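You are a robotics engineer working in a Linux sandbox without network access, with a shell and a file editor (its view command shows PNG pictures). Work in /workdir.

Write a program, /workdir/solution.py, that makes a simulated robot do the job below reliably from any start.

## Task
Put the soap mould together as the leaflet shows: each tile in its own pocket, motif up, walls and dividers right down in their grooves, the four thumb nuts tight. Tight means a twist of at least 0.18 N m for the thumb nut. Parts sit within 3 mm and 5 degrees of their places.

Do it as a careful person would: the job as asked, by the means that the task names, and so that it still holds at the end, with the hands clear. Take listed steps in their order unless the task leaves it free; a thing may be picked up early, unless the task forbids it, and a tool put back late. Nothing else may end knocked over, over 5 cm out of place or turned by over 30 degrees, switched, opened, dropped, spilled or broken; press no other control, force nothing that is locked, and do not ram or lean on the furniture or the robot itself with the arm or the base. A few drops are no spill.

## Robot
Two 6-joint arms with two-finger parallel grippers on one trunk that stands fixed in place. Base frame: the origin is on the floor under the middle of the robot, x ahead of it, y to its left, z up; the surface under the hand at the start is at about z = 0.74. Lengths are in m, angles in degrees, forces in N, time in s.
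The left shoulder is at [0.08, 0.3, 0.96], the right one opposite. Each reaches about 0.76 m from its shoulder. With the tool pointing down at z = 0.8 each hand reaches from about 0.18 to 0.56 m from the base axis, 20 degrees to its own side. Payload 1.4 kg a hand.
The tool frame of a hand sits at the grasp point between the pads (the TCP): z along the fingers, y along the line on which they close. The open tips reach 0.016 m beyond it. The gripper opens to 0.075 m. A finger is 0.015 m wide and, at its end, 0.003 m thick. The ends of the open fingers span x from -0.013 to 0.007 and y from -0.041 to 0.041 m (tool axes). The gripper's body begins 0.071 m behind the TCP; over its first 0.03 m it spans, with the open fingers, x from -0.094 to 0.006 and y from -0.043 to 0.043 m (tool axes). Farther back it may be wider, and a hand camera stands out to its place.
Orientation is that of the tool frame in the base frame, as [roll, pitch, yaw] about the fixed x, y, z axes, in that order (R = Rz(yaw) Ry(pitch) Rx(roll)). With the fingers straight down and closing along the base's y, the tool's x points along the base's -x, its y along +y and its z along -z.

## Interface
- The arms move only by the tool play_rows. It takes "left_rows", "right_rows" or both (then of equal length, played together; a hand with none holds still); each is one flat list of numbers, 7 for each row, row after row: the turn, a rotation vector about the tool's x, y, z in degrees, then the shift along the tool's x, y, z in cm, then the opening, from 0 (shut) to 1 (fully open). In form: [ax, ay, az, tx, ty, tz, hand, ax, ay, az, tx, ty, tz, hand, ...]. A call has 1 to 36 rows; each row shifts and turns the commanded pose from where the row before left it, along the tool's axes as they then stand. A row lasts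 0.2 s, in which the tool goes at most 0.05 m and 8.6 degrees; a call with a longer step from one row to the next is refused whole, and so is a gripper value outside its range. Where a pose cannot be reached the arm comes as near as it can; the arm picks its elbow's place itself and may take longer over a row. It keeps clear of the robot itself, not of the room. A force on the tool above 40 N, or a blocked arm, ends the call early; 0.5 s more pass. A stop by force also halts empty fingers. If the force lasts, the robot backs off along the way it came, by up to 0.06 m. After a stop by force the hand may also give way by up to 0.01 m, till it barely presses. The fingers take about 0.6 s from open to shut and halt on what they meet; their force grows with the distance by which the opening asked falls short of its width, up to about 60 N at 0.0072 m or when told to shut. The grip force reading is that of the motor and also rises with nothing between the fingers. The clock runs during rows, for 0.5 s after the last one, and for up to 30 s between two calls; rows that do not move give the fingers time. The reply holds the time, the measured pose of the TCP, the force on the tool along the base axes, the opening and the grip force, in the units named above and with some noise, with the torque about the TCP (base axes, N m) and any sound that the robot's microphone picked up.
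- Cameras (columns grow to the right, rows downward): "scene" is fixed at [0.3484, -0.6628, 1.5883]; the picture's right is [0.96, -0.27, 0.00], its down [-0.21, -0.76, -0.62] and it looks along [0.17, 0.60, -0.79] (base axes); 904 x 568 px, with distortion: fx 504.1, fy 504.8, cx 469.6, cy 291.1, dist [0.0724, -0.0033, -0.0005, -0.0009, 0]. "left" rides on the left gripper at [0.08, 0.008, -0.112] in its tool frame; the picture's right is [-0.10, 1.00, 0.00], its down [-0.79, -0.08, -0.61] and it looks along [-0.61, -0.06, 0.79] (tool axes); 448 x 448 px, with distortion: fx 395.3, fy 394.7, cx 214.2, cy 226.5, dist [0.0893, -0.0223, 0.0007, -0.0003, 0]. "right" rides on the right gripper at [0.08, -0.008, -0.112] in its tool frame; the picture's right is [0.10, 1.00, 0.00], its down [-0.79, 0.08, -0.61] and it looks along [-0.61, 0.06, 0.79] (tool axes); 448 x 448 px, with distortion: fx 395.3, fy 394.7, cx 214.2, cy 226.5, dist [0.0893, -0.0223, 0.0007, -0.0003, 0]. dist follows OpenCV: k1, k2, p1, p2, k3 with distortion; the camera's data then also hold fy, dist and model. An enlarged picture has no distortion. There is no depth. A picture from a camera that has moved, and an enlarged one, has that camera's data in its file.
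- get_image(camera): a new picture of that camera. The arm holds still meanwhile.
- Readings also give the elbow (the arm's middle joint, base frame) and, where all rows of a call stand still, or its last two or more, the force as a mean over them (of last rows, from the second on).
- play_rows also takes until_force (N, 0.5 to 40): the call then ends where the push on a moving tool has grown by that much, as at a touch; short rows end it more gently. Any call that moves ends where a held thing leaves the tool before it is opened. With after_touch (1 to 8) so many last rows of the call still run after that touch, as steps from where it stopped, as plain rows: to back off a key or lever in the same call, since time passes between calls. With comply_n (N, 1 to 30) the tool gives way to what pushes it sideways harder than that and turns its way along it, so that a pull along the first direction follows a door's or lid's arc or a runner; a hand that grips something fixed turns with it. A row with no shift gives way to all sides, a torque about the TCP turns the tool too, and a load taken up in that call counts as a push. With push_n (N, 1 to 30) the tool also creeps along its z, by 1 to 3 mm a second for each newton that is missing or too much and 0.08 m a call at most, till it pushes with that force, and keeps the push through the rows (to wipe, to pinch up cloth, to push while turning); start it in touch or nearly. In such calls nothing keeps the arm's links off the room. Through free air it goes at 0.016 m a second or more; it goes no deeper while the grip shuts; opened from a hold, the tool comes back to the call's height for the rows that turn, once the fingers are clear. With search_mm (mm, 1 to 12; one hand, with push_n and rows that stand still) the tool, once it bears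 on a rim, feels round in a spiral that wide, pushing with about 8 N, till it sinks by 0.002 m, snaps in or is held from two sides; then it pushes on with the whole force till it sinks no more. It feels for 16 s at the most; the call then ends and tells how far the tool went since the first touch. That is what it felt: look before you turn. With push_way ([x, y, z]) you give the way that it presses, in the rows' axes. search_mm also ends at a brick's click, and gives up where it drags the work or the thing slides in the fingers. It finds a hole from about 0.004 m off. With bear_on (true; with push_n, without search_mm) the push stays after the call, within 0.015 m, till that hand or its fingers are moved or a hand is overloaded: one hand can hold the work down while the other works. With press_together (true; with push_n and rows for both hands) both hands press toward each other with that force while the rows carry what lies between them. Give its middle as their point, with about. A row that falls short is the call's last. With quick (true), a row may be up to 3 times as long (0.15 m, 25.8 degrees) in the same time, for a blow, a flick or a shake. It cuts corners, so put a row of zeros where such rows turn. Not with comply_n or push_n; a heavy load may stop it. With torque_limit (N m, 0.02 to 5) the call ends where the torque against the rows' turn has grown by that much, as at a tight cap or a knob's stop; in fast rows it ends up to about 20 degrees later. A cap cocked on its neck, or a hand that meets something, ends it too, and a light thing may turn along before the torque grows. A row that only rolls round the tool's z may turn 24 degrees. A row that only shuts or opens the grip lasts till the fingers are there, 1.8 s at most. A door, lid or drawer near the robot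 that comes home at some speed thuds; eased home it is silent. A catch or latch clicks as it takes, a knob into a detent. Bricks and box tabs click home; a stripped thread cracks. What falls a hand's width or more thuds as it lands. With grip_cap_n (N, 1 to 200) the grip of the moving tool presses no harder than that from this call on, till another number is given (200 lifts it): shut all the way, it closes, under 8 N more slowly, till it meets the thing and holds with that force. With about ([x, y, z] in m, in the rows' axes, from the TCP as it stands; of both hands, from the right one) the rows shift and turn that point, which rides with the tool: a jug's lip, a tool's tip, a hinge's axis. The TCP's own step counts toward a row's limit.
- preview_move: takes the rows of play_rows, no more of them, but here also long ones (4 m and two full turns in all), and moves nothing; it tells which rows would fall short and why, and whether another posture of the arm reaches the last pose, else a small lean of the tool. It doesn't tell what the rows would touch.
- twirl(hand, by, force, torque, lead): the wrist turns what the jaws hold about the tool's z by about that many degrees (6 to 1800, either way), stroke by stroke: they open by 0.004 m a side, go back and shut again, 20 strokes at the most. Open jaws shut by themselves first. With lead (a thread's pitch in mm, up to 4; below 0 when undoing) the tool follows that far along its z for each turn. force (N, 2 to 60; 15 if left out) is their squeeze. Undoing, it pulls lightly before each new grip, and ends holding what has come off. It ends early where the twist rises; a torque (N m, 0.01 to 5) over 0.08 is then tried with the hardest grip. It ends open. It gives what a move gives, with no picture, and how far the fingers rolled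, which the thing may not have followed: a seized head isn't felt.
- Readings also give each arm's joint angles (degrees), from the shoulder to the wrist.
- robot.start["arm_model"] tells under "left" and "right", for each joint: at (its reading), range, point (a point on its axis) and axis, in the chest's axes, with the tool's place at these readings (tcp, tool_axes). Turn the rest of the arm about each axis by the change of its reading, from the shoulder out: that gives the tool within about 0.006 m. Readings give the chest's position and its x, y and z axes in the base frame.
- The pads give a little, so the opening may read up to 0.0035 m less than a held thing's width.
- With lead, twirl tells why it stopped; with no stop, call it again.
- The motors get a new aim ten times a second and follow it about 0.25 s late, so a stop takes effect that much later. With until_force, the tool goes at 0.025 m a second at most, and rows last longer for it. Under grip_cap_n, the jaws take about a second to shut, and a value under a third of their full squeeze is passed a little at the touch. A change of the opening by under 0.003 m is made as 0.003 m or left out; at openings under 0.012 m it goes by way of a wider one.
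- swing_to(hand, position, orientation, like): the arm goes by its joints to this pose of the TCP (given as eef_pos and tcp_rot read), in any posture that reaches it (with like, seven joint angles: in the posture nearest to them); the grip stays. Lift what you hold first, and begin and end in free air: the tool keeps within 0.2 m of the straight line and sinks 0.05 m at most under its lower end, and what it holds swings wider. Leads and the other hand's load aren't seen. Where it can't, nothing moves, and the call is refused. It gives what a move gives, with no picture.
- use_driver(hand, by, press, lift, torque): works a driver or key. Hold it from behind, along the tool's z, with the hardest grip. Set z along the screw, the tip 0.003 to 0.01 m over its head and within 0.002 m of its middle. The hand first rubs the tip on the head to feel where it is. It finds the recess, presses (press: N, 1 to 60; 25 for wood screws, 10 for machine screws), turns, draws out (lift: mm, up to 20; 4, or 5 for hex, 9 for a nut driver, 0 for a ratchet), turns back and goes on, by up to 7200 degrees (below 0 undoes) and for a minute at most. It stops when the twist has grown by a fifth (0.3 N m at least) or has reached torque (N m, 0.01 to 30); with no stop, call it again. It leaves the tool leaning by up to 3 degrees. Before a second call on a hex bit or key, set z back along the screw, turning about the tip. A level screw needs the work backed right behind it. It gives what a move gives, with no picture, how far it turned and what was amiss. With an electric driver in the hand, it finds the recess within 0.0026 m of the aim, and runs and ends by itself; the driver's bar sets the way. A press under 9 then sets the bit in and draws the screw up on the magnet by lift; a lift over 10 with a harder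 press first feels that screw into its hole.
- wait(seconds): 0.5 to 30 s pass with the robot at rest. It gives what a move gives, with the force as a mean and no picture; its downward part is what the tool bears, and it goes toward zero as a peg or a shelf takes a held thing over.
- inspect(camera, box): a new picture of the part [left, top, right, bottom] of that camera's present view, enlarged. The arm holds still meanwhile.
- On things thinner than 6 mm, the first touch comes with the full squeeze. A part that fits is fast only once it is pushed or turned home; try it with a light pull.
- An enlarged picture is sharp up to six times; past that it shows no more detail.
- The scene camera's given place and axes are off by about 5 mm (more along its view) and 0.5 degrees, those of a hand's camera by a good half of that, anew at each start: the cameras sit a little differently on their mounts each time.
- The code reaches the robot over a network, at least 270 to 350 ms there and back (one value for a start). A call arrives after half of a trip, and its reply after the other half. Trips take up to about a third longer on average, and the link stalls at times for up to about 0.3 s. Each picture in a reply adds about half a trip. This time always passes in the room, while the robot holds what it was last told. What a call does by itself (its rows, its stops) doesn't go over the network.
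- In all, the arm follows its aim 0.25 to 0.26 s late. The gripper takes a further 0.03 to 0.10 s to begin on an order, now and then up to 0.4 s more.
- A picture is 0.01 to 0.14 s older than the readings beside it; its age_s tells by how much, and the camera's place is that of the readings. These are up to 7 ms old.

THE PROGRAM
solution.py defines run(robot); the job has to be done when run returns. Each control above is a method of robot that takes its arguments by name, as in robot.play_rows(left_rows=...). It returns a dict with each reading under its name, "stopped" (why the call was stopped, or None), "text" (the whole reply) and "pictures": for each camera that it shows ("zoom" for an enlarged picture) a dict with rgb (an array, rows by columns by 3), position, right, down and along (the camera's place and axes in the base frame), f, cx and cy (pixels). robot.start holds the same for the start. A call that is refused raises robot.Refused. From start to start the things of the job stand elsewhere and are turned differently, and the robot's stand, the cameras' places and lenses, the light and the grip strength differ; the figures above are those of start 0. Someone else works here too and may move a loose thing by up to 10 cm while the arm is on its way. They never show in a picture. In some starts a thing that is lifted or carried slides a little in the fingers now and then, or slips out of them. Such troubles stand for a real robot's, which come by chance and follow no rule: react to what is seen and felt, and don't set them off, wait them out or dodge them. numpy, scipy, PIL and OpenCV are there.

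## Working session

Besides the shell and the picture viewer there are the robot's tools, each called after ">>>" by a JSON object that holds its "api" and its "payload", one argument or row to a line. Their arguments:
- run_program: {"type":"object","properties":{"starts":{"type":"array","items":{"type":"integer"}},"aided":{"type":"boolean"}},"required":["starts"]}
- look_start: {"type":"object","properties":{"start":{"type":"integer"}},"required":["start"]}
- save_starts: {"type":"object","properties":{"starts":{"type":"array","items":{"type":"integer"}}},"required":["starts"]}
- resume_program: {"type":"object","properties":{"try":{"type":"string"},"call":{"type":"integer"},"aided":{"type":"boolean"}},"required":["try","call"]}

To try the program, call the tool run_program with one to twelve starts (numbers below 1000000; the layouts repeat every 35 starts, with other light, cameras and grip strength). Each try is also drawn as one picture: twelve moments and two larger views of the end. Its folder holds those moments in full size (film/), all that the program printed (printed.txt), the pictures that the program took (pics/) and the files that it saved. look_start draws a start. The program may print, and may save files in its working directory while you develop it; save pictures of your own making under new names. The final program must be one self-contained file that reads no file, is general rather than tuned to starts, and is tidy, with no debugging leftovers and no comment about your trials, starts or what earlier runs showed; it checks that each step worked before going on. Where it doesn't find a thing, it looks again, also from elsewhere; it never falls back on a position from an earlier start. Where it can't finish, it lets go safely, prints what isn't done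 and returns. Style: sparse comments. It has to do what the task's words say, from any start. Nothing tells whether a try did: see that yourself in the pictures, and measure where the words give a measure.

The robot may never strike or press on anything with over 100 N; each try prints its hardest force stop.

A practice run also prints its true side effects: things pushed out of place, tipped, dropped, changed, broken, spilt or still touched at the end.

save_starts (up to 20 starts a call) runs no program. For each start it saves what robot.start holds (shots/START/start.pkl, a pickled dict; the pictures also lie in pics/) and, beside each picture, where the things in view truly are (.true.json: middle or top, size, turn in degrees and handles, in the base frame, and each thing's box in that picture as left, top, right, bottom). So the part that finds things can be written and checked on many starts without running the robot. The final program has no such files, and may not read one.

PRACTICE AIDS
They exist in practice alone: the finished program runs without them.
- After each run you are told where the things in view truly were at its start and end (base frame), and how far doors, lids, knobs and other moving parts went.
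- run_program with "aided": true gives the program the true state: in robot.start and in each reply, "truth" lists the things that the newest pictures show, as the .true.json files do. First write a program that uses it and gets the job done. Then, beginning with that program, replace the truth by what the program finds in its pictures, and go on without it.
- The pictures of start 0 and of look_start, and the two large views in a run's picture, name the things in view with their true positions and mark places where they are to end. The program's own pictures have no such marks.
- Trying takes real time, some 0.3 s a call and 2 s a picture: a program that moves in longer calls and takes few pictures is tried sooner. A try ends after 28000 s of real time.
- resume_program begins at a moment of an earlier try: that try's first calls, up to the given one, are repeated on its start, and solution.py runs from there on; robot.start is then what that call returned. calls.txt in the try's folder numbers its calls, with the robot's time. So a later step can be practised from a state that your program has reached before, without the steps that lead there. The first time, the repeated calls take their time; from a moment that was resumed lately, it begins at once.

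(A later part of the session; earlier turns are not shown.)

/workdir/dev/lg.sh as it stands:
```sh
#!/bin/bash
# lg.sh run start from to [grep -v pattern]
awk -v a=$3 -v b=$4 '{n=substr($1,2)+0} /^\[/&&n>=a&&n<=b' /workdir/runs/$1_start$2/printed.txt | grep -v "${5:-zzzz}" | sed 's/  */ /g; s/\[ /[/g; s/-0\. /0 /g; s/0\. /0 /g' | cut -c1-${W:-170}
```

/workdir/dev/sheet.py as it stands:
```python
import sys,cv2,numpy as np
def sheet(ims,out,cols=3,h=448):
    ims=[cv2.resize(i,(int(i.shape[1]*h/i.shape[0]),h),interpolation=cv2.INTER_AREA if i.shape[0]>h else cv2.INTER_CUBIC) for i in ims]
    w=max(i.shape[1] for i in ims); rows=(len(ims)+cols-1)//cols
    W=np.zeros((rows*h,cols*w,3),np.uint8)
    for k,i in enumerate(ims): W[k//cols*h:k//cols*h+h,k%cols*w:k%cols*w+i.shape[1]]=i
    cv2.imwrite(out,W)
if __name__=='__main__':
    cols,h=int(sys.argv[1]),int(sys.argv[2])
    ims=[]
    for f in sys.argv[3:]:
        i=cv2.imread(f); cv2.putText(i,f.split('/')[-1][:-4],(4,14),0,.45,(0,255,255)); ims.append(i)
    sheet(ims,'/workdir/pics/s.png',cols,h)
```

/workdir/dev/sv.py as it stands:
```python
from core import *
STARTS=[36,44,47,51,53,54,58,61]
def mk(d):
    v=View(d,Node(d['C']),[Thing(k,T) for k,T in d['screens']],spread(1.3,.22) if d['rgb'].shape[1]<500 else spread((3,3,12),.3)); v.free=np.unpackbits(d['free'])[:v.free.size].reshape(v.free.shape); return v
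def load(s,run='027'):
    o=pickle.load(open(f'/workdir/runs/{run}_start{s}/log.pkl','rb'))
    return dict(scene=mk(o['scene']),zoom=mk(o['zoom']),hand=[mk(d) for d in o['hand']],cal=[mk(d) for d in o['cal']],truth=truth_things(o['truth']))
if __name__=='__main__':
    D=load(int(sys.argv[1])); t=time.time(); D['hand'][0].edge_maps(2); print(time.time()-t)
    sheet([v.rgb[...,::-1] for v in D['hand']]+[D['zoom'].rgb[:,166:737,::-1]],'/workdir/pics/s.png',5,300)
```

```bash
cd /workdir; python dev/sum.py 031 6 900; W=230 bash dev/lg.sh 031 6 0 330 "fit watch\|misfit\|play\|fit calibrate" | head -70
```

```text
031_start6 search@36 lose purple@88 !pick the purple is not where it was@88 search@89 lose pink@95 oR6 lose yellow@164x2 !pick the yellow is not where it was@164 search@165 yR4 tR6 pR6 bR16 !place the blue does not go home@330 bR9 search@354x18 Not done: pink is not in its place; long wall is not in its place; lon END 5 done; MB 281 cpu 498 3119s 

[0 0s] > recover
[4 3s] > spot_base
[7 8s] > calibrate left
[21 37s] > calibrate right
[36 68s] > search
[85 229s] found yellow(0.385,-0.421,0.740,163) teal(0.368,-0.340,0.740,175) long wall(0.289,0.054,0.740,94) end wall(0.406,0.152,0.740,-101) end wall(0.333,0.084,0.740,94) bar(0.464,-0.422,0.740,90) bar(0.581,-0.504,0.740,108) nut
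[85 229s] > arrange
[85 232s] > pick right purple(0.271,-0.382,0.756,33) cost 1.6 lean 0 tilt 5 at -1 open 68
[88 249s] fit sight 0.41/295 yellow 0.00/0 [0 0 0 0 0 0.]|teal 0.79/72 [-0.1 -0.8 0 0 0 0.1]|pink 0.08/77 [1.6 -1. 0 0 0 0.3] [-0.9 -0.9 -0.7 -0.1 0.1 0 ]
[88 249s] > lose purple(0.271,-0.382,0.756,33)
[88 249s] !! in pick the purple is not where it was
[88 249s] > recover
[89 250s] > search
[95 264s] > lose pink(0.272,-0.387,0.740,32)
[137 370s] found purple(0.228,-0.299,0.740,-146) LOST ['pink']
[137 370s] > pick right orange(0.384,-0.422,0.744,163) cost 1.6 lean 0 tilt 5 at 1 open 68
[140 380s] fit sight 0.83/438 yellow 0.84/124 [0.2 0.3 0 0 0 0 ]|teal 0.87/57 [0.8 -0.9 0 0 0 -0.1]|bar 0.79/135 [-0.7 0.8 0 0 0 0.2] [-0.4 0 0 0 0.3 0 ]
[142 382s] fit sight 0.82/443 yellow 0.84/126 [0.1 0.1 0 0 0 -0.1]|teal 0.83/61 [-0.2 0 0 0 0 -0.2]|bar 0.78/128 [-0.1 0.1 0 0 0 -0.3] [0 0.1 0.3 0.2 0.1 0 ]
[147 388s] > place right slot orange (0.000,-0.038,0.015,90)
[162 416s] > pick right yellow(0.385,-0.422,0.740,163) cost 1.6 lean 0 tilt 5 at 1 open 68
[164 419s] fit sight 0.54/318 yellow 0.14/123 [-5.8 -2.7 0 0 0 -0.9]|teal 0.86/56 [1. -0.6 0 0 0 0.4]|bar 0.77/138 [0.9 0.8 0 0 0 0.3] [0.1 -0.5 1.1 0.1 0.4 0 ]
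[164 419s] > lose yellow(0.385,-0.422,0.740,163)
[164 419s] > lose yellow(0.385,-0.422,0.740,163)
[164 419s] !! in pick the yellow is not where it was
[164 419s] > recover
[165 420s] > search
[214 546s] found yellow(0.335,-0.640,0.740,63) LOST ['pink']
[214 546s] > pick right yellow(0.335,-0.640,0.740,63) cost 1.6 lean 0 tilt 5 at 1 open 68
[217 556s] fit sight 0.84/121 yellow 0.84/121 [-2.5 0.1 0 0 0 -0.5] [0.3 0 1.2 0.1 0.4 0 ]
[219 558s] fit sight 0.84/126 yellow 0.84/126 [-0.2 0.4 0 0 0 0 ] [0 0.2 -0.7 0.1 0.1 0 ]
[224 564s] > place right slot yellow (0.000,0.038,0.015,-90)
[235 590s] > pick right teal(0.367,-0.338,0.740,175) cost 2.6 lean 0 tilt 5 at -10 open 61
[237 594s] fit sight 0.89/301 base 0.88/105 [-0.3 -0.3 0 0 0 -0.2]|teal 0.93/124 [0.5 1.5 0 0 0 -0.3]|bar 0.83/71 [-2. -0.9 0 0 0 -0.2] [0.3 0.7 -1.2 -0.3 0.4 -0.1]
[239 596s] fit sight 0.88/288 base 0.90/86 [0.3 0 0 0 0 0 ]|teal 0.92/124 [-0.2 0 0 0 0 0 ]|bar 0.82/77 [-0.1 0.1 0 0 0 -0.1] [0.1 0 0.4 -0.1 0.2 0 ]
[241 598s] fit sight 0.88/297 base 0.89/95 [0 0.2 0 0 0 0 ]|teal 0.91/124 [0.2 -0.3 0 0 0 0 ]|bar 0.81/77 [0.3 -0.2 0 0 0 0.2] [-0.1 -0.3 0.3 0 -0.1 0 ]
[248 604s] > place right slot teal (0.057,0.038,0.015,90)
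[263 633s] > pick right purple(0.226,-0.296,0.740,-147) cost 2.1 lean 0 tilt 5 at -2 open 68
[265 638s] fit sight 0.88/156 nut 0.70/33 [-0.7 -0.7 0 0 0 0 ]|purple 0.93/123 [0.4 2.4 0 0 0 0 ] [-0.2 0.3 -1.6 0 -0.2 0 ]
[267 640s] fit sight 0.88/152 nut 0.61/28 [-0.1 -0.4 0 0 0 0 ]|purple 0.94/123 [0.3 -0.1 0 0 0 -0.1] [-0.3 0 0.3 0 0 0 ]
[272 644s] > place right slot purple (-0.057,-0.038,0.015,-90)
[287 670s] > pick right blue(0.239,-0.514,0.740,-7) cost 1.9 lean 0 tilt 5 at 2 open 68
[289 674s] fit sight 0.93/123 blue 0.93/123 [0.1 -1.5 0 0 0 -0.3] [0.1 0.1 -0.9 -0.1 0.1 0 ]
[296 680s] > place right slot blue (0.057,-0.038,0.015,90)
[330 781s] !! in place the blue does not go home
[330 781s] > recover
```

```bash
cd /workdir && ls shots/6/pics runs/031_start6/pics | head -20; python - <<'E'
import json,glob
seen={}
for f in glob.glob('shots/6/pics/*.true.json'):
    d=json.load(open(f)); 
    for t in (d if isinstance(d,list) else d['things']): seen[(t['name'],tuple(t['centre'][:2]))]=t['yaw']
for k,v in sorted(seen.items()): print(k,v)
E
python dev/sheet.py 3 448 runs/031_start6/fits/0088_sight.jpg runs/031_start6/fits/0140_sight.jpg runs/031_start6/fits/0217_sight.jpg runs/031_start6/fits/0265_sight.jpg runs/031_start6/fits/0289_sight.jpg runs/031_start6/fits/0164_sight.jpg
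```

```text
runs/031_start6/pics:
000_left.json
000_left.png
000_right.json
000_right.png
000_scene.json
000_scene.png
002_left.json
002_left.png
004_right.json
004_right.png
008_zoom.json
008_zoom.png
013_left.json
013_left.png
016_left.json
016_left.png
018_left.json
018_left.png
022_left.json
('blue motif tile', (0.242, -0.51)) -97.0
('clamp bar', (0.465, -0.418)) -90.0
('clamp bar', (0.582, -0.5)) 108.0
('cross divider', (0.544, 0.113)) -98.0
('cross divider', (0.584, 0.107)) -98.0
('end wall', (0.336, 0.089)) 94.0
('end wall', (0.409, 0.156)) -102.0
('long divider', (0.504, 0.119)) -98.0
('long wall', (0.216, 0.126)) -95.0
('long wall', (0.292, 0.059)) 94.0
('mould base', (0.47, -0.17)) 8.0
('orange motif tile', (0.359, -0.528)) -94.0
('pink motif tile', (0.387, -0.416)) -107.0
('purple motif tile', (0.275, -0.381)) -58.0
('teal motif tile', (0.37, -0.335)) -95.0
('yellow motif tile', (0.336, -0.636)) -28.0
```

View /workdir/pics/s.png

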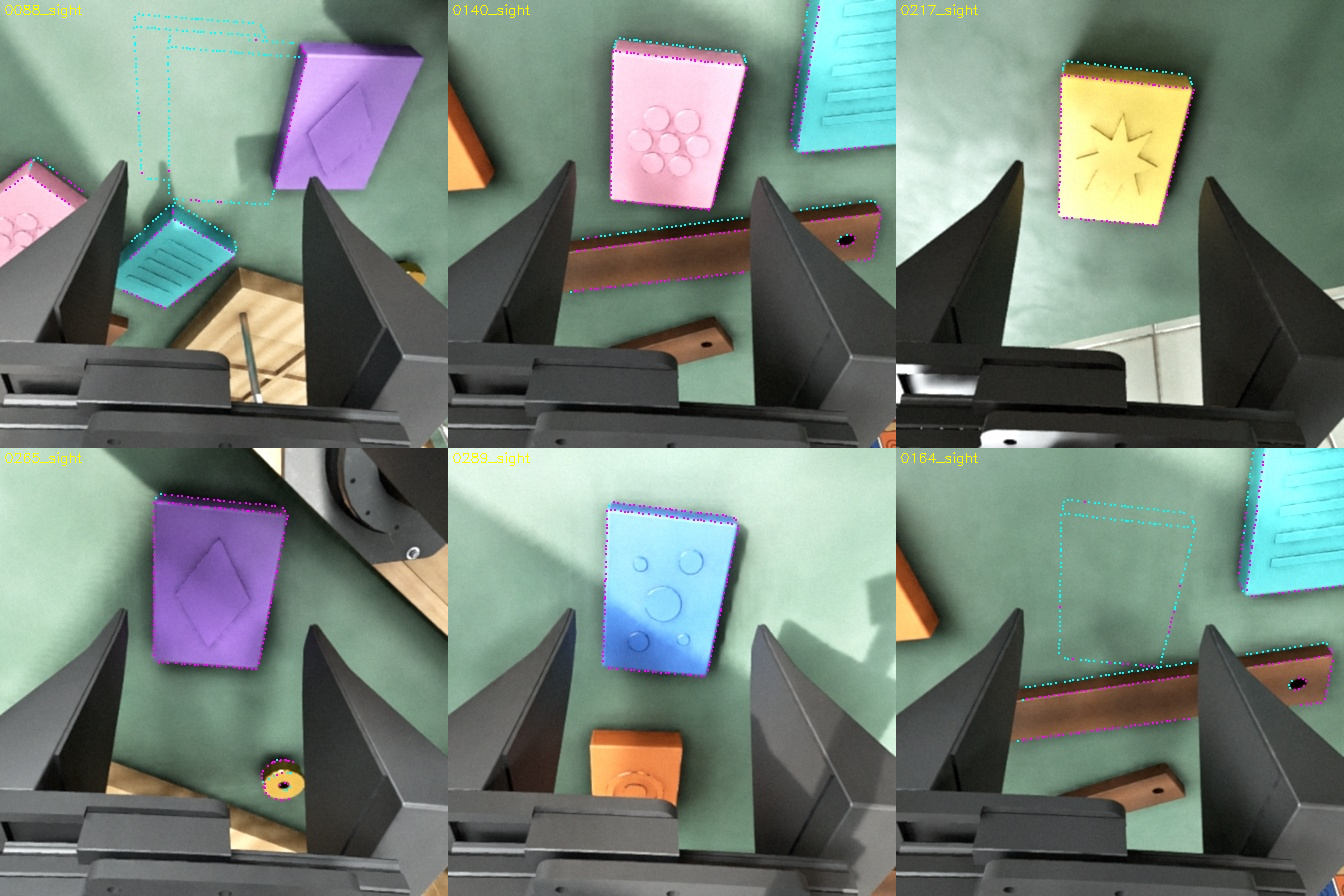

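```bash
cd /workdir && ls runs/031_start6/pics/*.png | awk -F/ '{print $4}' | tr '\n' ' '; python dev/sheet.py 6 224 $(ls runs/031_start6/pics/*.png | awk -F/ '{n=$4+0; if(n>=37&&n<=86)print}')
```

```text
000_left.png 000_right.png 000_scene.png 002_left.png 004_right.png 008_zoom.png 013_left.png 016_left.png 018_left.png 022_left.png 024_left.png 028_left.png 032_right.png 035_right.png 039_right.png 042_right.png 045_right.png 049_right.png 052_right.png 055_right.png 057_right.png 059_right.png 062_right.png 064_right.png 068_left.png 071_left.png 073_left.png 075_left.png 078_left.png 080_left.png 084_right.png 086_right.png 090_left.png 094_right.png 097_right.png 099_right.png 1002_right.png 1005_left.png 1007_left.png 1011_right.png 1014_left.png 1016_left.png 1019_right.png 1021_right.png 1023_right.png 1026_left.png 1029_right.png 102_right.png 1031_right.png 1034_left.png 1036_left.png 1039_right.png 1041_right.png 1043_right.png 1045_right.png 1047_right.png 1049_right.png 1052_left.png 1054_left.png 1056_left.png 1059_left.png 105_left.png 1061_left.png 1063_left.png 1066_right.png 1068_right.png 1071_left.png 1074_right.png 1076_right.png 1079_left.png 1082_right.png 1084_right.png 1087_left.png 1089_left.png 108_left.png 1092_right.png 1095_left.png 1097_left.png 1099_left.png 1102_right.png 1105_right.png 1107_right.png 1109_right.png 110_left.png 1111_right.png 1113_right.png 1115_right.png 1118_left.png 1120_left.png 1122_left.png 1124_left.png 1126_left.png 1129_right.png 1131_right.png 1134_left.png 1137_right.png 1139_right.png 1142_left.png 1144_left.png 1146_left.png 1148_left.png 114_right.png 1150_left.png 1153_right.png 1155_right.png 1158_left.png 1161_left.png 1164_right.png 1166_right.png 1168_right.png 1170_right.png 1172_right.png 1174_right.png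 1176_right.png 1178_right.png 117_right.png 1181_left.png 1183_left.png 1185_left.png 1187_left.png 1190_right.png 1193_left.png 1195_left.png 1197_left.png 1199_left.png 1201_left.png 1204_right.png 1206_right.png 1208_right.png 120_right.png 1211_left.png 1214_right.png 1217_left.png 1219_left.png 1222_left.png 1225_right.png 1227_right.png 1229_right.png 122_right.png 1231_right.png 1233_right.png 1236_left.png 1238_left.png 1240_left.png 1242_left.png 1244_left.png 1246_left.png 1248_left.png 1251_right.png 1253_right.png 1256_left.png 1259_right.png 1262_left.png 1264_left.png 1267_right.png 1269_right.png 126_right.png 1271_right.png 1274_left.png 1278_right.png 1280_right.png 1283_left.png 1285_left.png 1288_right.png 128_right.png 1291_right.png 1293_right.png 1295_right.png 1297_right.png 1299_right.png 1301_right.png 1303_right.png 1306_left.png 1308_left.png 130_right.png 1310_left.png 1312_left.png 1314_left.png 1316_left.png 1318_left.png 1321_right.png 1323_right.png 1326_left.png 1329_right.png 132_right.png 1331_right.png 1334_left.png 1336_left.png 1339_right.png 1342_right.png 1345_left.png 1347_left.png 1350_right.png 1352_right.png 1354_right.png 1356_right.png 1358_right.png 135_right.png 1360_right.png 1363_left.png 1365_left.png 1367_left.png 1369_left.png 1371_left.png 1373_left.png 1376_right.png 1379_right.png 137_right.png 1382_left.png 1385_right.png 1388_left.png 1390_left.png 1393_right.png 1395_right.png 1398_left.png 139_right.png 1400_left.png 1404_right.png 1406_right.png 1409_left.png 1411_left.png 1414_right.png 1416_right.png 1418_right.png 141_right.png 1420_right.png 1422_right.png 1424_right.png 1426_right.png 1429_left.png 1431_left.png 1433_left.png 1435_left.png 1437_left.png 1440_right.png 1443_left.png 1445_left.png 1448_right.png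 144_right.png 1451_left.png 1454_left.png 1457_right.png 1459_right.png 1462_left.png 1464_left.png 1467_right.png 1469_right.png 146_right.png 1471_right.png 1474_left.png 1478_right.png 1480_right.png 1482_right.png 1484_right.png 1486_right.png 1488_right.png 148_right.png 1491_left.png 1493_left.png 1495_left.png 1497_left.png 1499_left.png 1501_left.png 1504_right.png 1507_left.png 1509_left.png 1512_right.png 1514_right.png 1517_left.png 151_left.png 1520_right.png 1523_right.png 1526_left.png 1528_left.png 1531_right.png 1534_left.png 1536_left.png 1538_left.png 154_left.png 157_right.png 160_right.png 162_right.png 164_right.png 167_right.png 170_left.png 174_right.png 176_right.png 183_right.png 185_right.png 187_right.png 189_right.png 192_right.png 194_right.png 197_right.png 199_right.png 202_right.png 204_right.png 206_right.png 209_right.png 211_right.png 213_right.png 215_right.png 217_right.png 219_right.png 223_right.png 226_right.png 228_right.png 230_right.png 233_right.png 235_right.png 238_left.png 242_right.png 244_right.png 246_right.png 248_right.png 252_left.png 254_left.png 257_right.png 259_right.png 267_right.png 269_right.png 271_right.png 273_right.png 276_right.png 278_right.png 280_right.png 282_right.png 291_right.png 294_right.png 296_right.png 298_right.png 300_right.png 302_right.png 305_right.png 307_right.png 309_right.png 316_right.png 319_right.png 321_right.png 323_right.png 325_right.png 327_right.png 330_right.png 332_right.png 341_right.png 343_right.png 345_right.png 348_right.png 350_right.png 352_right.png 354_right.png 356_right.png 358_right.png 360_right.png 362_right.png 364_right.png 366_right.png 369_right.png 371_right.png 373_right.png 375_right.png 379_right.png 381_right.png 383_right.png 385_right.png 387_right.png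 389_right.png 391_right.png 394_right.png 396_right.png 400_right.png 402_right.png 404_right.png 406_right.png 408_right.png 410_right.png 412_right.png 416_left.png 418_left.png 420_left.png 422_left.png 424_left.png 426_left.png 429_right.png 432_left.png 434_left.png 438_right.png 440_right.png 443_left.png 446_right.png 449_left.png 451_left.png 453_left.png 457_right.png 459_right.png 462_left.png 464_left.png 467_right.png 469_right.png 471_right.png 473_right.png 475_right.png 478_right.png 481_left.png 483_left.png 485_left.png 487_left.png 489_left.png 491_left.png 493_left.png 495_left.png 497_left.png 500_right.png 502_right.png 506_left.png 509_right.png 511_right.png 513_right.png 516_left.png 519_right.png 522_left.png 525_left.png 527_left.png 530_right.png 532_right.png 534_right.png 536_right.png 538_right.png 540_right.png 543_left.png 545_left.png 547_left.png 550_left.png 552_left.png 554_left.png 557_right.png 560_left.png 562_left.png 565_right.png 567_right.png 570_left.png 574_right.png 576_right.png 579_left.png 581_left.png 584_right.png 587_left.png 589_left.png 591_left.png 594_right.png 597_right.png 599_right.png 601_right.png 603_right.png 605_right.png 608_left.png 610_left.png 612_left.png 614_left.png 616_left.png 618_left.png 621_right.png 625_left.png 627_left.png 630_right.png 633_left.png 635_left.png 638_right.png 640_right.png 643_left.png 645_left.png 648_right.png 651_right.png 654_left.png 656_left.png 659_right.png 661_right.png 663_right.png 665_right.png 667_right.png 670_left.png 672_left.png 674_left.png 677_left.png 679_left.png 681_left.png 683_left.png 686_right.png 689_left.png 691_left.png 694_right.png 696_right.png 699_left.png 702_right.png 706_left.png 708_left.png 710_left.png 713_right.png 715_right.png 717_right.png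 720_left.png 723_right.png 725_right.png 727_right.png 729_right.png 731_right.png 734_right.png 737_left.png 739_left.png 741_left.png 743_left.png 745_left.png 747_left.png 750_right.png 752_right.png 755_left.png 758_right.png 760_right.png 763_left.png 766_right.png 769_right.png 772_left.png 774_left.png 777_right.png 779_right.png 782_left.png 784_left.png 787_right.png 789_right.png 791_right.png 793_right.png 795_right.png 798_left.png 800_left.png 802_left.png 805_left.png 807_left.png 809_left.png 811_left.png 814_right.png 817_left.png 819_left.png 822_right.png 824_right.png 826_right.png 828_right.png 830_right.png 833_left.png 835_left.png 838_right.png 842_left.png 844_left.png 846_left.png 849_right.png 851_right.png 853_right.png 855_right.png 857_right.png 859_right.png 862_left.png 864_left.png 866_left.png 868_left.png 870_left.png 872_left.png 875_right.png 878_left.png 880_left.png 884_right.png 887_left.png 889_left.png 892_right.png 894_right.png 897_left.png 899_left.png 902_right.png 904_right.png 907_left.png 909_left.png 912_right.png 914_right.png 916_right.png 918_right.png 921_right.png 923_right.png 926_left.png 928_left.png 930_left.png 932_left.png 934_left.png 936_left.png 939_right.png 941_right.png 944_left.png 947_right.png 950_left.png 952_left.png 955_right.png 958_left.png 960_left.png 962_left.png 966_right.png 968_right.png 971_left.png 973_left.png 976_right.png 978_right.png 980_right.png 982_right.png 984_right.png 986_right.png 989_left.png 991_left.png 993_left.png 995_left.png 997_left.png 999_left.png 
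```

View /workdir/pics/s.png

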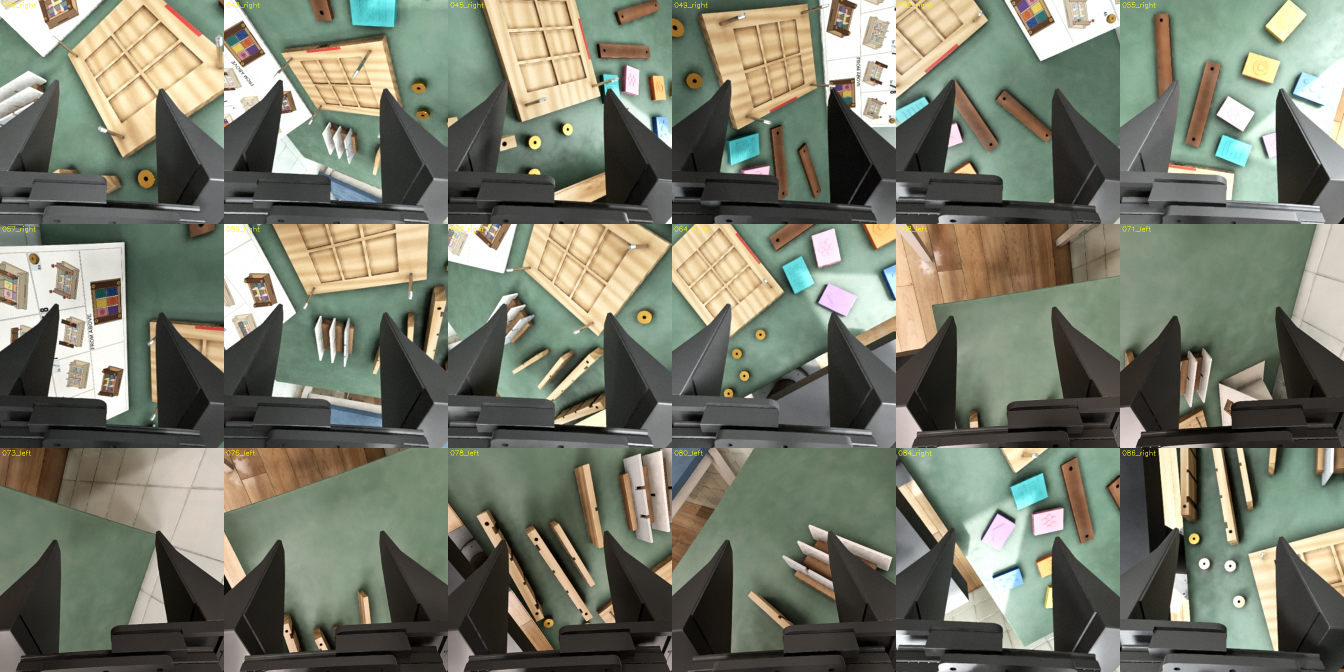

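```bash
cd /workdir; python dev/sum.py 031 14 2600; python dev/sum.py 031 30 1000
```

```text
031_start14 search@33 PUT@103 drag_base@110x2 PUT@142 oR4 pR5 tR5 bR4 pL4 PUT@260 yR4 lwL5 lwL4 ewL4 ewL5 ldL1 lose base@419 !place the base is not where it should be@419 search@420 lose nut@427x2 ldL0 lose base@441 !place the base is not where it should be@441 search@442 ldL2 lose base@463 !place the base is not where it should be@463 search@464 PUT@471 lose long divider@478 !put_down the long divider is not where it was@478 search@479 PUT@496x2 hand_over@519 ldR0 lose base@544 !place the base is not where it should be@544 search@547 lose nut@554 ldR0 lose base@559 !place the base is not where it should be@559 search@562 ldR0 lose base@574 !place the base is not where it should be@574 search@577 PUT@584 lose nut@596 !pick the nut is not where it was@596 search@597 PUT@631 lose nut@638 !put_down the nut is not where it was@638 search@639 STOP  the held thing left the too@655 !pick the nut slipped out of the fingers@655 lose nut@655 search@656 PUT@672 lose nut@678 !put_down the nut is not where it was@678 search@679 PUT@695 lose nut@701 !put_down the nut is not where it was@701 search@702 lose nut@710 !pick the nut is not where it was@710 search@711 PUT@726 lose nut@732 !put_down the nut is not where it was@732 search@733 lose nut@741 !pick the nut is not where it was@741 search@742 STOP  the held thing left the too@765 !pick the nut slipped out of the fingers@765 lose nut@765 search@766 lose nut@772x3 ldR0 lose base@828 !place the base is not where it should be@828 search@829 ldR0 lose base@841 !place the base is not where it should be@841 search@842 ldR0 lose base@854 !place the base is not where it should be@854 search@855 lose nut@862 PUT@876 ldR0 lose base@896 !place the base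 is not where it should be@896 search@897 ldR0 lose base@909 !place the base is not where it should be@909 search@910 PUT@917 Not done: long divider is not in its place; cross divider is not in it END 10 done; MB 282 cpu 229 2145s 

031_start30 search@33 PUT@93x2 oR6 pR12 !place the pink does not go home@171 pR14 tR5 bR4 PUT@274 pR7 !place the purple does not sit right@307 search@308 slide@315 lose purple@321x2 !slide the purple is not where it was@321 search@322 slide@328 lose purple@334 !slide the purple is not where it was@334 search@335 pL8 !place the purple does not go home@370 pL5 PUT@401 STOP  the held thing left the too@414 !pick the yellow slipped out of the fingers@414 lose yellow@414 search@416 yR9 lwL5 lwL7 ewL0 STOP  the held thing left the too@523 !place the end wall slipped out of the fingers@523 lose end wall@523 search@523 ewL5 ewL4 ldL0 lose base@604 !place the base is not where it should be@604 search@605 lose nut@612 ldL0 lose base@624 !place the base is not where it should be@624 search@625 ldL0 lose base@637 !place the base is not where it should be@637 search@638 lose nut@645x2 PUT@659x3 lose long divider@701 !pick the long divider is not where it was@701 search@702 hand_over@708 ldR1 lose base@740 !pla 
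```

```bash
cd /workdir && cat > dev/fs.sh <<'E'
#!/bin/bash
# fs.sh cols h run start n1 n2 ... : sheet of fit pictures
c=$1; h=$2; d=/workdir/runs/$3_start$4/fits; shift 4
python /workdir/dev/sheet.py $c $h $(for n in "$@"; do ls $d/$(printf %04d $n)_*; done)
E
chmod +x dev/fs.sh; W=200 bash dev/lg.sh 031 14 410 420; W=260 bash dev/lg.sh 031 14 577 700 "fit watch\|misfit"; dev/fs.sh 3 448 031 14 419 596 638 678
```

```text
[413 934s] fit watch 0.76/1674 long divider 0.70/275 [-0.2 0.2 -1. 0.2 -0.2 -0.1]|base 0.52/173 [0.2 0.9 0 0 0 0.1] [0.9 -0.5 -0.2 0 0.3 0 ] [-1.2 0.8 -0.9 -0.4 -0.2 0.1]
[416 939s] fit watch 0.77/1677 long divider 0.70/265 [0.3 0.1 -0.2 0.1 0.2 0 ]|base 0.55/179 [-0.1 0.3 0 0 0 0 ] [-0.1 0.1 0 0 0 0.1] [0.3 -0.2 0 -0.1 0.1 0 ]
[416 939s] misfit [-0.9 0.4 57.8 0.2 0.5 0.5] xy 1.1 z 57.0..58.6
[419 946s] fit watch 0.75/1620 long divider 0.71/269 [0.1 -0.1 0 0 -0.1 0 ]|base 0.48/184 [-0.1 -0.1 0 0 0 0 ] [-0.1 0.1 -0.2 0 0 0 ] [0.1 -0.2 0.1 -0.1 0 0 ]
[419 946s] fit watch 0.75/1612 long divider 0.71/261 [0.2 -0.1 0 0 -0.1 0 ]|base 0.48/181 [-0.1 -0.1 0 0 0 0 ] [-0.1 0.1 -0.2 0 0 0 ] [0.1 -0.2 0.1 -0.1 0 0 ]
[419 946s] > lose base(0.410,0.078,0.740,-69)
[419 946s] !! in place the base is not where it should be
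[419 946s] > recover
[420 950s] > search
[577 1365s] > search
[584 1390s] found base(0.412,0.076,0.740,-69) yellow(0.448,0.089,0.755,-159) orange(0.376,0.062,0.755,21) pink(0.428,0.143,0.755,21) teal(0.468,0.036,0.755,21) purple(0.356,0.115,0.755,-159) blue(0.396,0.009,0.755,21) long wall(0.490,0.105,0.760,110) long wall
[584 1390s] > put_down right (0.339,-0.412,0.740,-130)
[591 1404s] fit sight 0.78/174 long divider 0.78/174 [-3. 0.9 0 0 0 -0.3] [-0.5 -0.1 0.8 -0.3 -0.1 -0.1]
[591 1404s] > pick left nut(0.338,0.261,0.757,-0) cost 0.0 lean 0 tilt 5 at -0 open 42
[594 1410s] fit sight 0.71/191 nut 0.94/15 [-0.4 -0.8 0 0 0 0 ]|nut 0.57/61 [-4.7 9.1 -8.7 0.5 1. -0.5]|base 0.84/80 [-0.4 -1.2 0 0 0 0.4] [-0.9 -0.6 -1.6 0.2 -0.1 -0.1]
[596 1412s] fit sight 0.69/153 nut 0.82/12 [-0.2 -0.2 0 0 0 0 ]|nut 0.52/58 [-0.2 0.2 -0.6 0.1 0.1 0 ]|base 0.82/69 [-0.1 -0.7 0 0 0 -0.1] [-0.2 0.1 0.9 0.1 -0.1 0 ]
[596 1412s] > lose nut(0.333,0.270,0.749,-1)
[596 1412s] !! in pick the nut is not where it was
[596 1412s] > recover
[597 1413s] > search
[622 1468s] found nut(0.337,0.271,0.753,0) LOST []
[622 1468s] > pick left nut(0.337,0.271,0.753,0) cost 0.0 lean 0 tilt 5 at 0 open 42
[624 1473s] fit sight 0.76/155 nut 0.78/16 [-2.4 1.1 0 0 0 0 ]|base 0.86/71 [-1.1 -1.6 0 0 0 0 ]|nut 0.65/57 [1.3 1.5 -6.5 -0.1 0.6 0 ] [0.5 0.3 0.4 0 -0.1 -0.1]
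[626 1475s] fit sight 0.75/156 nut 0.91/19 [0.4 -0.2 0 0 0 0 ]|base 0.81/67 [-0.5 0.5 0 0 0 0 ]|nut 0.65/60 [-0.2 0.3 -0.7 -0.2 0.2 -0.1] [-0.4 0.1 0.3 -0.1 -0.1 0 ]
[631 1480s] > put_down left (0.387,0.300,0.740,105)
[638 1496s] fit sight 0.34/124 nut 0.07/66 [0.8 -0.2 0 0 0 0 ]|nut 0.65/58 [-1.6 -4.7 0 0 0 -0.2] [0.5 -0.1 0.6 0 0 0 ]
[638 1496s] > lose nut(0.337,0.269,0.740,113)
[638 1496s] !! in put_down the nut is not where it was
[638 1496s] > recover
[639 1497s] > search
[645 1506s] found nut(0.390,0.302,0.753,0) LOST []
[645 1506s] > pick left nut(0.390,0.302,0.753,0) cost 0.0 lean 0 tilt 5 at -0 open 42
[647 1510s] fit sight 0.64/82 nut 0.79/22 [-0.2 -1.5 0 0 0 0 ]|nut 0.59/60 [-0.7 0.3 -8.2 0.7 2.3 0.2] [0.1 -0.1 -2. 0 -0.1 0 ]
[649 1512s] fit sight 0.77/84 nut 0.80/22 [0.1 0.1 0 0 0 0.1]|nut 0.75/61 [0.4 -0.4 -0.9 0 0.1 0 ] [0.1 0.2 -1. 0 0 0 ]
[655 1517s] STOPPED play_rows stopped in row 3 (left hand): the held thing left the tool; the commanded pose is now the measured one
[655 1517s] !! in pick the nut slipped out of the fingers
[655 1517s] > recover
[655 1517s] > lose nut(0.388,0.302,0.772,0)
[656 1518s] > search
[662 1530s] found nut(0.390,0.302,0.757,0) LOST []
[662 1530s] > pick left nut(0.390,0.302,0.757,0) cost 0.0 lean 0 tilt 5 at -0 open 42
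[664 1534s] fit sight 0.62/82 nut 0.79/22 [-0.2 -0.3 0 0 0 0 ]|nut 0.56/60 [-3.6 0.5 -10 0.6 2.1 -0.1] [-0.6 -0.1 -2.8 0 -0.1 0 ]
[666 1536s] fit sight 0.67/82 nut 0.80/21 [-0.7 -0.1 0 0 0 0.1]|nut 0.63/61 [0.8 -0.9 -1. 0.1 0.3 0 ] [0.4 0.6 -1.3 0 0 0 ]
[672 1542s] > put_down left (0.338,0.303,0.740,-4)
[678 1549s] fit sight 0.45/110 nut 0.08/48 [-1.4 -0.2 0 0 0 0 ]|nut 0.73/62 [1.6 0.2 0 0 0 0.5] [0.2 0.3 -1.1 0 0 0 ]
[678 1549s] > lose nut(0.391,0.301,0.740,106)
[678 1549s] !! in put_down the nut is not where it was
[678 1549s] > recover
[679 1550s] > search
[685 1565s] found nut(0.338,0.305,0.756,0) LOST []
[685 1565s] > pick left nut(0.338,0.305,0.756,0) cost 0.0 lean 0 tilt 5 at -0 open 42
[687 1569s] fit sight 0.66/72 nut 0.86/13 [0.8 -0.8 0 0 0 0 ]|nut 0.62/59 [-2.7 -0.3 -10.4 0.7 2.2 -0.5] [-0.3 0.3 -2.6 0 -0.1 0 ]
[689 1571s] fit sight 0.69/79 nut 0.87/19 [0.1 -0.9 0 0 0 0 ]|nut 0.63/59 [0.4 -0.9 -0.6 0 0.2 0 ] [0.5 0.6 -0.3 0 0 0 ]
[695 1577s] > put_down left (0.345,0.362,0.740,36)
```

View /workdir/pics/s.png

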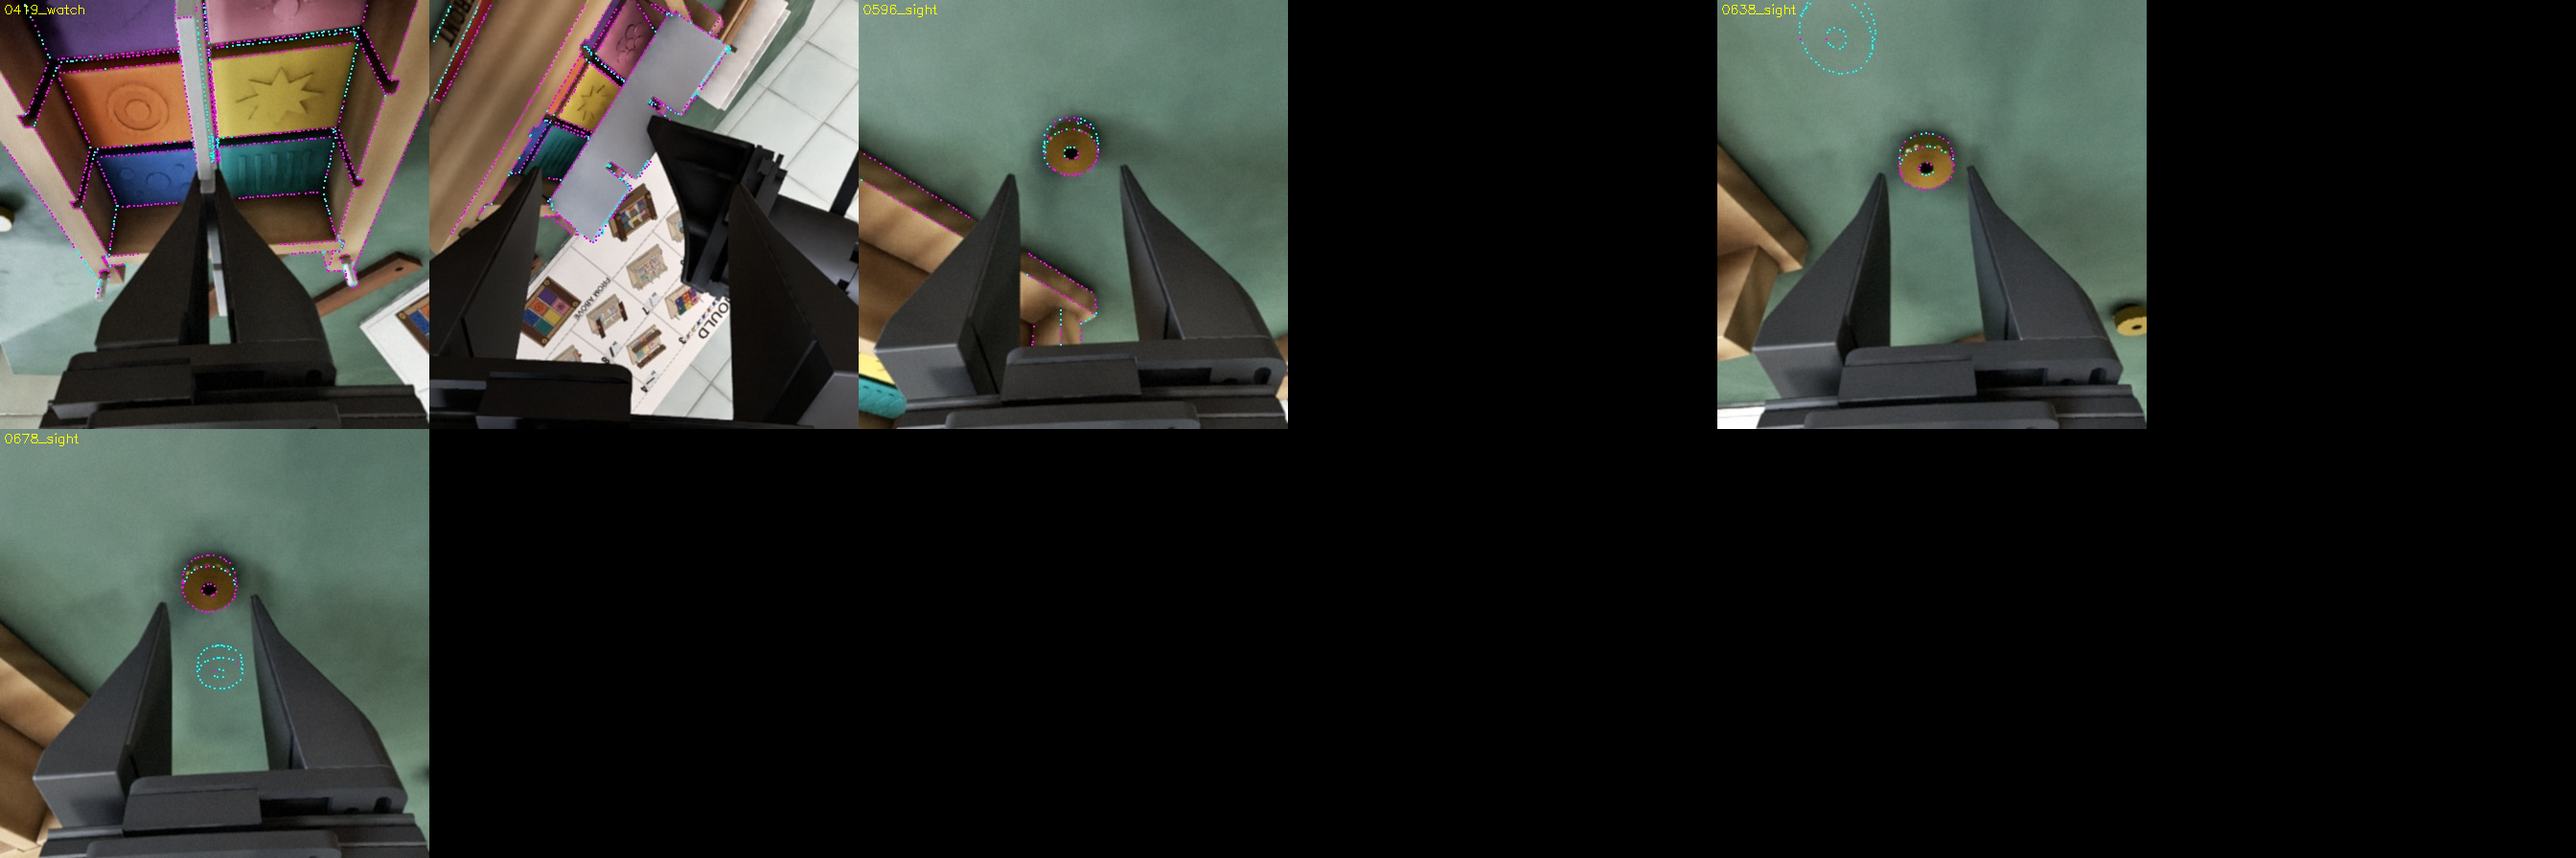

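```bash
cd /workdir && W=170 bash dev/lg.sh 031 24 440 480 "fit watch"; echo; W=170 bash dev/lg.sh 031 0 680 708 "fit watch"; echo;  W=170 bash dev/lg.sh 031 30 286 316 "fit watch"; dev/fs.sh 1 448 031 24 477; cp pics/s.png pics/a.png; dev/fs.sh 1 448 031 0 707; python dev/sheet.py 1 448 pics/a.png pics/s.png
```

```text
[441 1009s] misfit [-0.4 0.8 -0.1 -0.2 0 0.1] xy 0.9 z -0.1..0.0
[441 1009s] > pick left long divider(0.465,0.300,0.746,-119) cost 0.1 lean 0 tilt 10 at 2 open 23
[444 1016s] fit sight 0.77/492 rack 0.65/125 [-0.2 -0.7 0 0 0 0.8]|nut 0.00/0 [0 0 0 0 0 0.]|nut 0.71/42 [0.7 -1. 0 0 0 0 ] [0.1 0.2 1.7 0 0.1 0 ]
[449 1021s] > place left slot long divider (0.000,0.000,0.020,180)
[456 1042s] misfit [0.3 0.2 56.9 0 -0.2 -0.4] xy 0.8 z 56.6..57.2
[459 1048s] misfit [-1.2 -0.8 45.7 -0.6 0.2 -0.1] xy 1.2 z 45.4..46.0
[462 1057s] misfit [-2.2 -1.1 1.6 0 1.6 -0.1] xy 2.3 z -0.7..4.0
[463 1070s] play left 16 pos [419.53 3.05 809.91] off [0.75 -2.34 -0.46] [-0.9 0 -0.2] F [-1.3, 0.8, 6.8] w 4.0
[465 1074s] misfit [-2.7 -1.4 1.6 0.2 1.5 0.1] xy 2.7 z -0.7..3.9
[466 1088s] play left 16 pos [419.33 3.8 810.22] off [1.22 -1.02 -0.33] [-0.1 -0.4 0.3] F [-2.5, 3.2, 7.5] w 4.0
[468 1092s] misfit [-2.7 -1.3 1.7 -0.3 1.4 0.2] xy 2.7 z -0.4..3.7
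[469 1107s] play left 16 pos [419.6 4.21 810.44] off [1.52 -0.81 -0.05] [-0.3 -0.5 -0.2] F [2.3, -3.4, 9.8] w 4.0
[471 1112s] misfit [-2.7 -1.4 1.6 -0.4 1.5 -0.2] xy 2.7 z -0.6..3.8
[472 1125s] play left 16 pos [419.71 4.29 810.29] off [1.31 -1.04 -0.19] [0 -0.1 -0.2] F [1.9, -3.0, 10.0] w 4.0
[474 1129s] misfit [-2.8 -1.3 1.6 0 1.6 -0.1] xy 2.8 z -0.7..3.9
[475 1141s] play left 16 pos [418.48 4.31 810.38] off [0.17 -1.2 -0.16] [-0.4 -0.1 -0.2] F [-0.9, 0.8, 8.8] w 4.0
[477 1145s] misfit [-2. -1.2 1.6 -0.1 1.4 -0.1] xy 2.0 z -0.5..3.7
[477 1145s] !! in place the long divider does not go home
[477 1145s] > recover
[478 1155s] > place left slot long divider (0.000,0.000,0.020,180)

[680 1435s] > lose base(0.466,0.019,0.740,-88)
[680 1435s] !! in place the base is not where it should be
[680 1435s] > recover
[682 1443s] > search
[689 1468s] found base(0.466,0.020,0.740,-88) yellow(0.505,0.021,0.755,-178) orange(0.428,0.018,0.755,-178) pink(0.502,0.078,0.755,-178) teal(0.507,-0.036,0.755,-178) pur
[689 1468s] > place left slot cross divider (-0.029,0.000,0.020,-90)
[697 1499s] misfit [-1.3 0.4 58.6 -0.4 0.6 0.8] xy 1.4 z 57.8..59.4
[700 1508s] misfit [-0.5 -0.3 44.3 0 -0.2 -0.1] xy 0.6 z 44.1..44.5
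[703 1521s] misfit [-0.9 -0.7 -0.1 0.1 0 -0.3] xy 1.1 z -0.1..-0.1
[707 1533s] misfit [-0.2 -0.7 1.5 -0.1 -1.5 -0.4] xy 1.2 z -0.5..3.5
[707 1533s] !! in place the cross divider does not sit right
[707 1533s] > recover

[289 602s] > place right slot purple (-0.057,-0.038,0.015,-90)
[293 612s] misfit [1. 2.7 11.6 0.4 0.5 -0.4] xy 3.0 z 11.1..12.0
[295 615s] misfit [-1. -2.1 14.2 -0.4 0.4 -0.2] xy 2.2 z 13.7..14.6
[297 619s] misfit [-0.5 0.3 10.4 0.3 -0.1 0 ] xy 0.5 z 10.3..10.6
[299 623s] misfit [0 1.2 4.5 0 2.4 0 ] xy 1.2 z 3.0..5.9
[301 628s] misfit [-0.3 -0.3 0.8 0.1 -2.3 0.1] xy 0.4 z -0.7..2.2
[303 632s] misfit [-0.7 -0.3 -0.6 -0.4 0.3 0.1] xy 0.8 z -1.0..-0.3
[307 638s] misfit [-1.5 -0.8 -2.5 0.2 0.9 -0.1] xy 1.6 z -3.1..-1.8
[307 638s] !! in place the purple does not sit right
[307 638s] > recover
[308 640s] > search
[315 655s] found LOST []
[315 656s] > bring purple(0.381,0.097,0.753,178) slot purple
[315 657s] > slide left purple(0.381,0.097,0.753,178) (-0.000,-0.002,0.030,11) (-0.022,0.141,0.000,0)
```

View /workdir/pics/s.png

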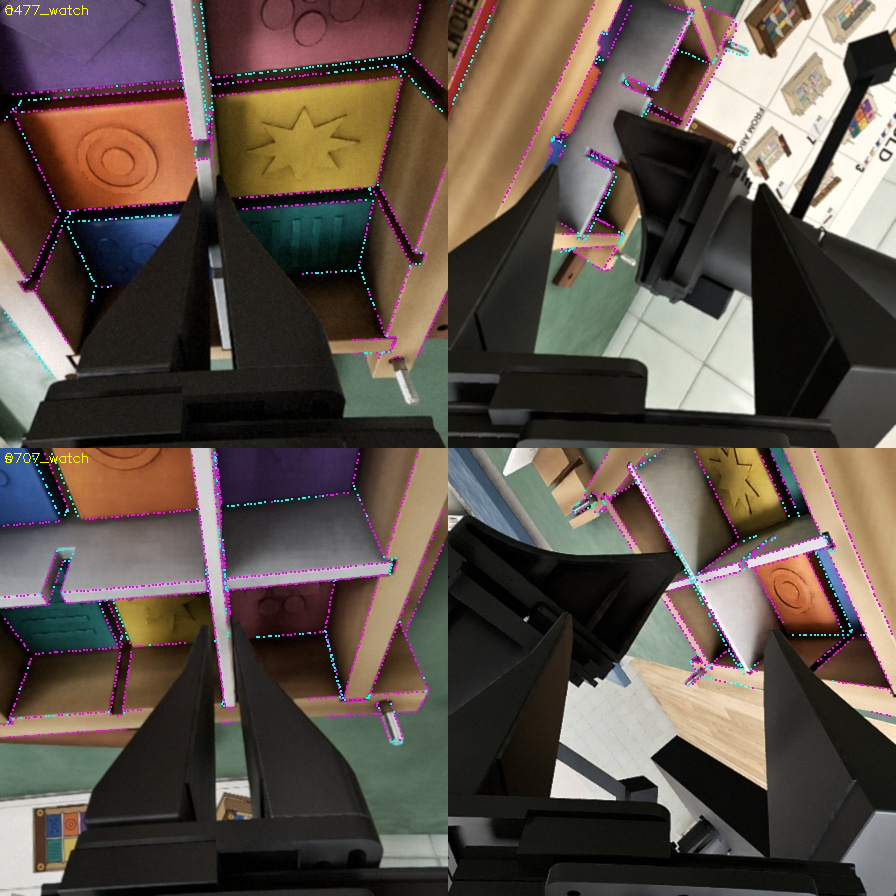

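```bash
cd /workdir/dev && cat h3.py t4.py | cut -c1-220; cat ../runs/031_start6/pics/055_right.json | head -c 700; ls ../runs/031_start6/ck | sort -n | head -5
```

```text
from sv import *
import resource
def rep(found,truth):
    o=[]
    for th in found:
        u=min([u for u in truth if u.name==th.name] or [None],key=lambda u:gap(th.world,u.world)[0] if u else 0)
        if u is None or th.kind=='nut': o.append('%s(%.2f)'%(th.name[:3],getattr(th,'value',0))); continue
        d=gap(th.world,u.world)[0]*1e3; a=wrap(yaw_of(th.world)-yaw_of(u.world),2*np.pi if 'wall' in th.kind or th.kind=='base' else np.pi)/DEG
        o.append(('%s(%.2f)'%(th.name[:3],getattr(th,'value',0)))+(' !%.0f/%.0f'%(d,a) if d>7 or abs(a)>2 else ''))
    return ' '.join(o)
for s in list(map(int,sys.argv[1:])) or STARTS:
    D=load(s); V=D['hand']; del D['cal']; t=time.time(); I=np.eye(4)
    b=Thing('base',I); f=detect([D['zoom']],[b],[]); o=rep(f,D['truth'])
    b=Thing('base',I); f=detect([D['scene']],[b],[]); print(s,'scene:',o,rep(f,D['truth']),'%.1fs'%(time.time()-t))
    known=detect(V,[b],[])
    rack=Thing('rack',I); div=[Thing(k,shift(y=y,z=.006),parent=rack) for k,y in zip(('long divider','cross divider','cross divider'),RACK_SLOTS)]
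    if find_rack(V,rack,div,known): known+=[rack]+div
    rack.value=examine(V,rack,on_table(1,1),known,div)
    W=[Thing('tile',I,c) for c in POCKETS]+[Thing(k,I) for k in ['bar']*2+['long wall']*2+['end wall']*2+['nut']*4]
    known+=detect(V,W,known)
    print('  ',len(known),rep(known,D['truth']),'%.1fs'%(time.time()-t),resource.getrusage(0).ru_maxrss//1000)
def keep(view): return dict(rgb=view.rgb,f=view.f[0],fy=view.f[1],cx=view.centre[0],cy=view.centre[1],dist=view.dist,C=view.camera.world,free=np.packbits(view.free),screens=[(t.kind,t.world) for t in view.screens[1:]])
def run(robot):
    robot=Tap(robot); job=Job(robot); rig=job.rig; out={}
    for arm in rig.arms:
        if 'pictures' in robot.start and arm.name in robot.start['pictures']: job.find_mount(arm,[robot.start['pictures'][arm.name]])
        else: rig.grip({arm:WIDEST}); job.find_mount(arm,[rig.picture(arm.name)])
    for arm in rig.arms: job.park(arm)
    pic=rig.picture('scene'); body=rig.left.body()+rig.right.body()
    v=View(pic,rig.scene,body); out['scene']=keep(v); truth=DBG['truth']
    uv=v.project(grid((.3,.8),(-.25,.25),(TABLE,TABLE),step=.5)); c=uv.mean(0); h=max(np.ptp(uv,axis=0)/v.size)*v.size/2
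    c=np.clip(c,h,v.size-h); z=rig.picture('scene',np.r_[c-h,c+h]); out['zoom']=keep(View(z,Node(camera_pose(z)),body)); say('zoom',z['f'],camera_pose(z)-rig.scene.T)
    truth=truth+[t for t in robot.start.get('truth',[]) if not any(u['centre']==t['centre'] for u in truth)]
    job.base=[t for t in truth_things(truth) if t.kind=='base'][0]; job.things=[job.base]
    wanted=np.ones(len(CELLS)); out['hand']=[]; out['cal']=[]
    look=rig.look
    def spy(arm,box=None):
        v=look(arm,box); last.append(v); truth.extend(t for t in DBG['truth'] if not any(u['centre']==t['centre'] for u in truth)); return v
    rig.look=spy
    for arm in rig.arms:
        last=[]; job.calibrate(arm); out['cal']+=[keep(v) for v in last]
        out['hand']+=[keep(v) for v in job.scan(arm,wanted,7)]; say('left over',wanted.sum(),len(out['hand']))
    out['truth']=truth; pickle.dump(out,open('log.pkl','wb')); del rig.look; job.park(rig.right); checkpoint(job); print(' '*2100+'.')
{"position": [0.3699, -0.4203, 1.196], "right": [-0.958, -0.2828, -0.0472], "down": [-0.2821, 0.9592, -0.0215], "along": [0.0513, -0.0073, -0.9986], "f": 395.3, "cx": 214.2, "cy": 226.5, "fy": 394.7, "dist": [0.0893, -0.0223, 0.0007, -0.0003, 0], "model": "radial", "age_s": 0.05}85.pkl
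137.pkl
147.pkl
162.pkl
214.pkl
```

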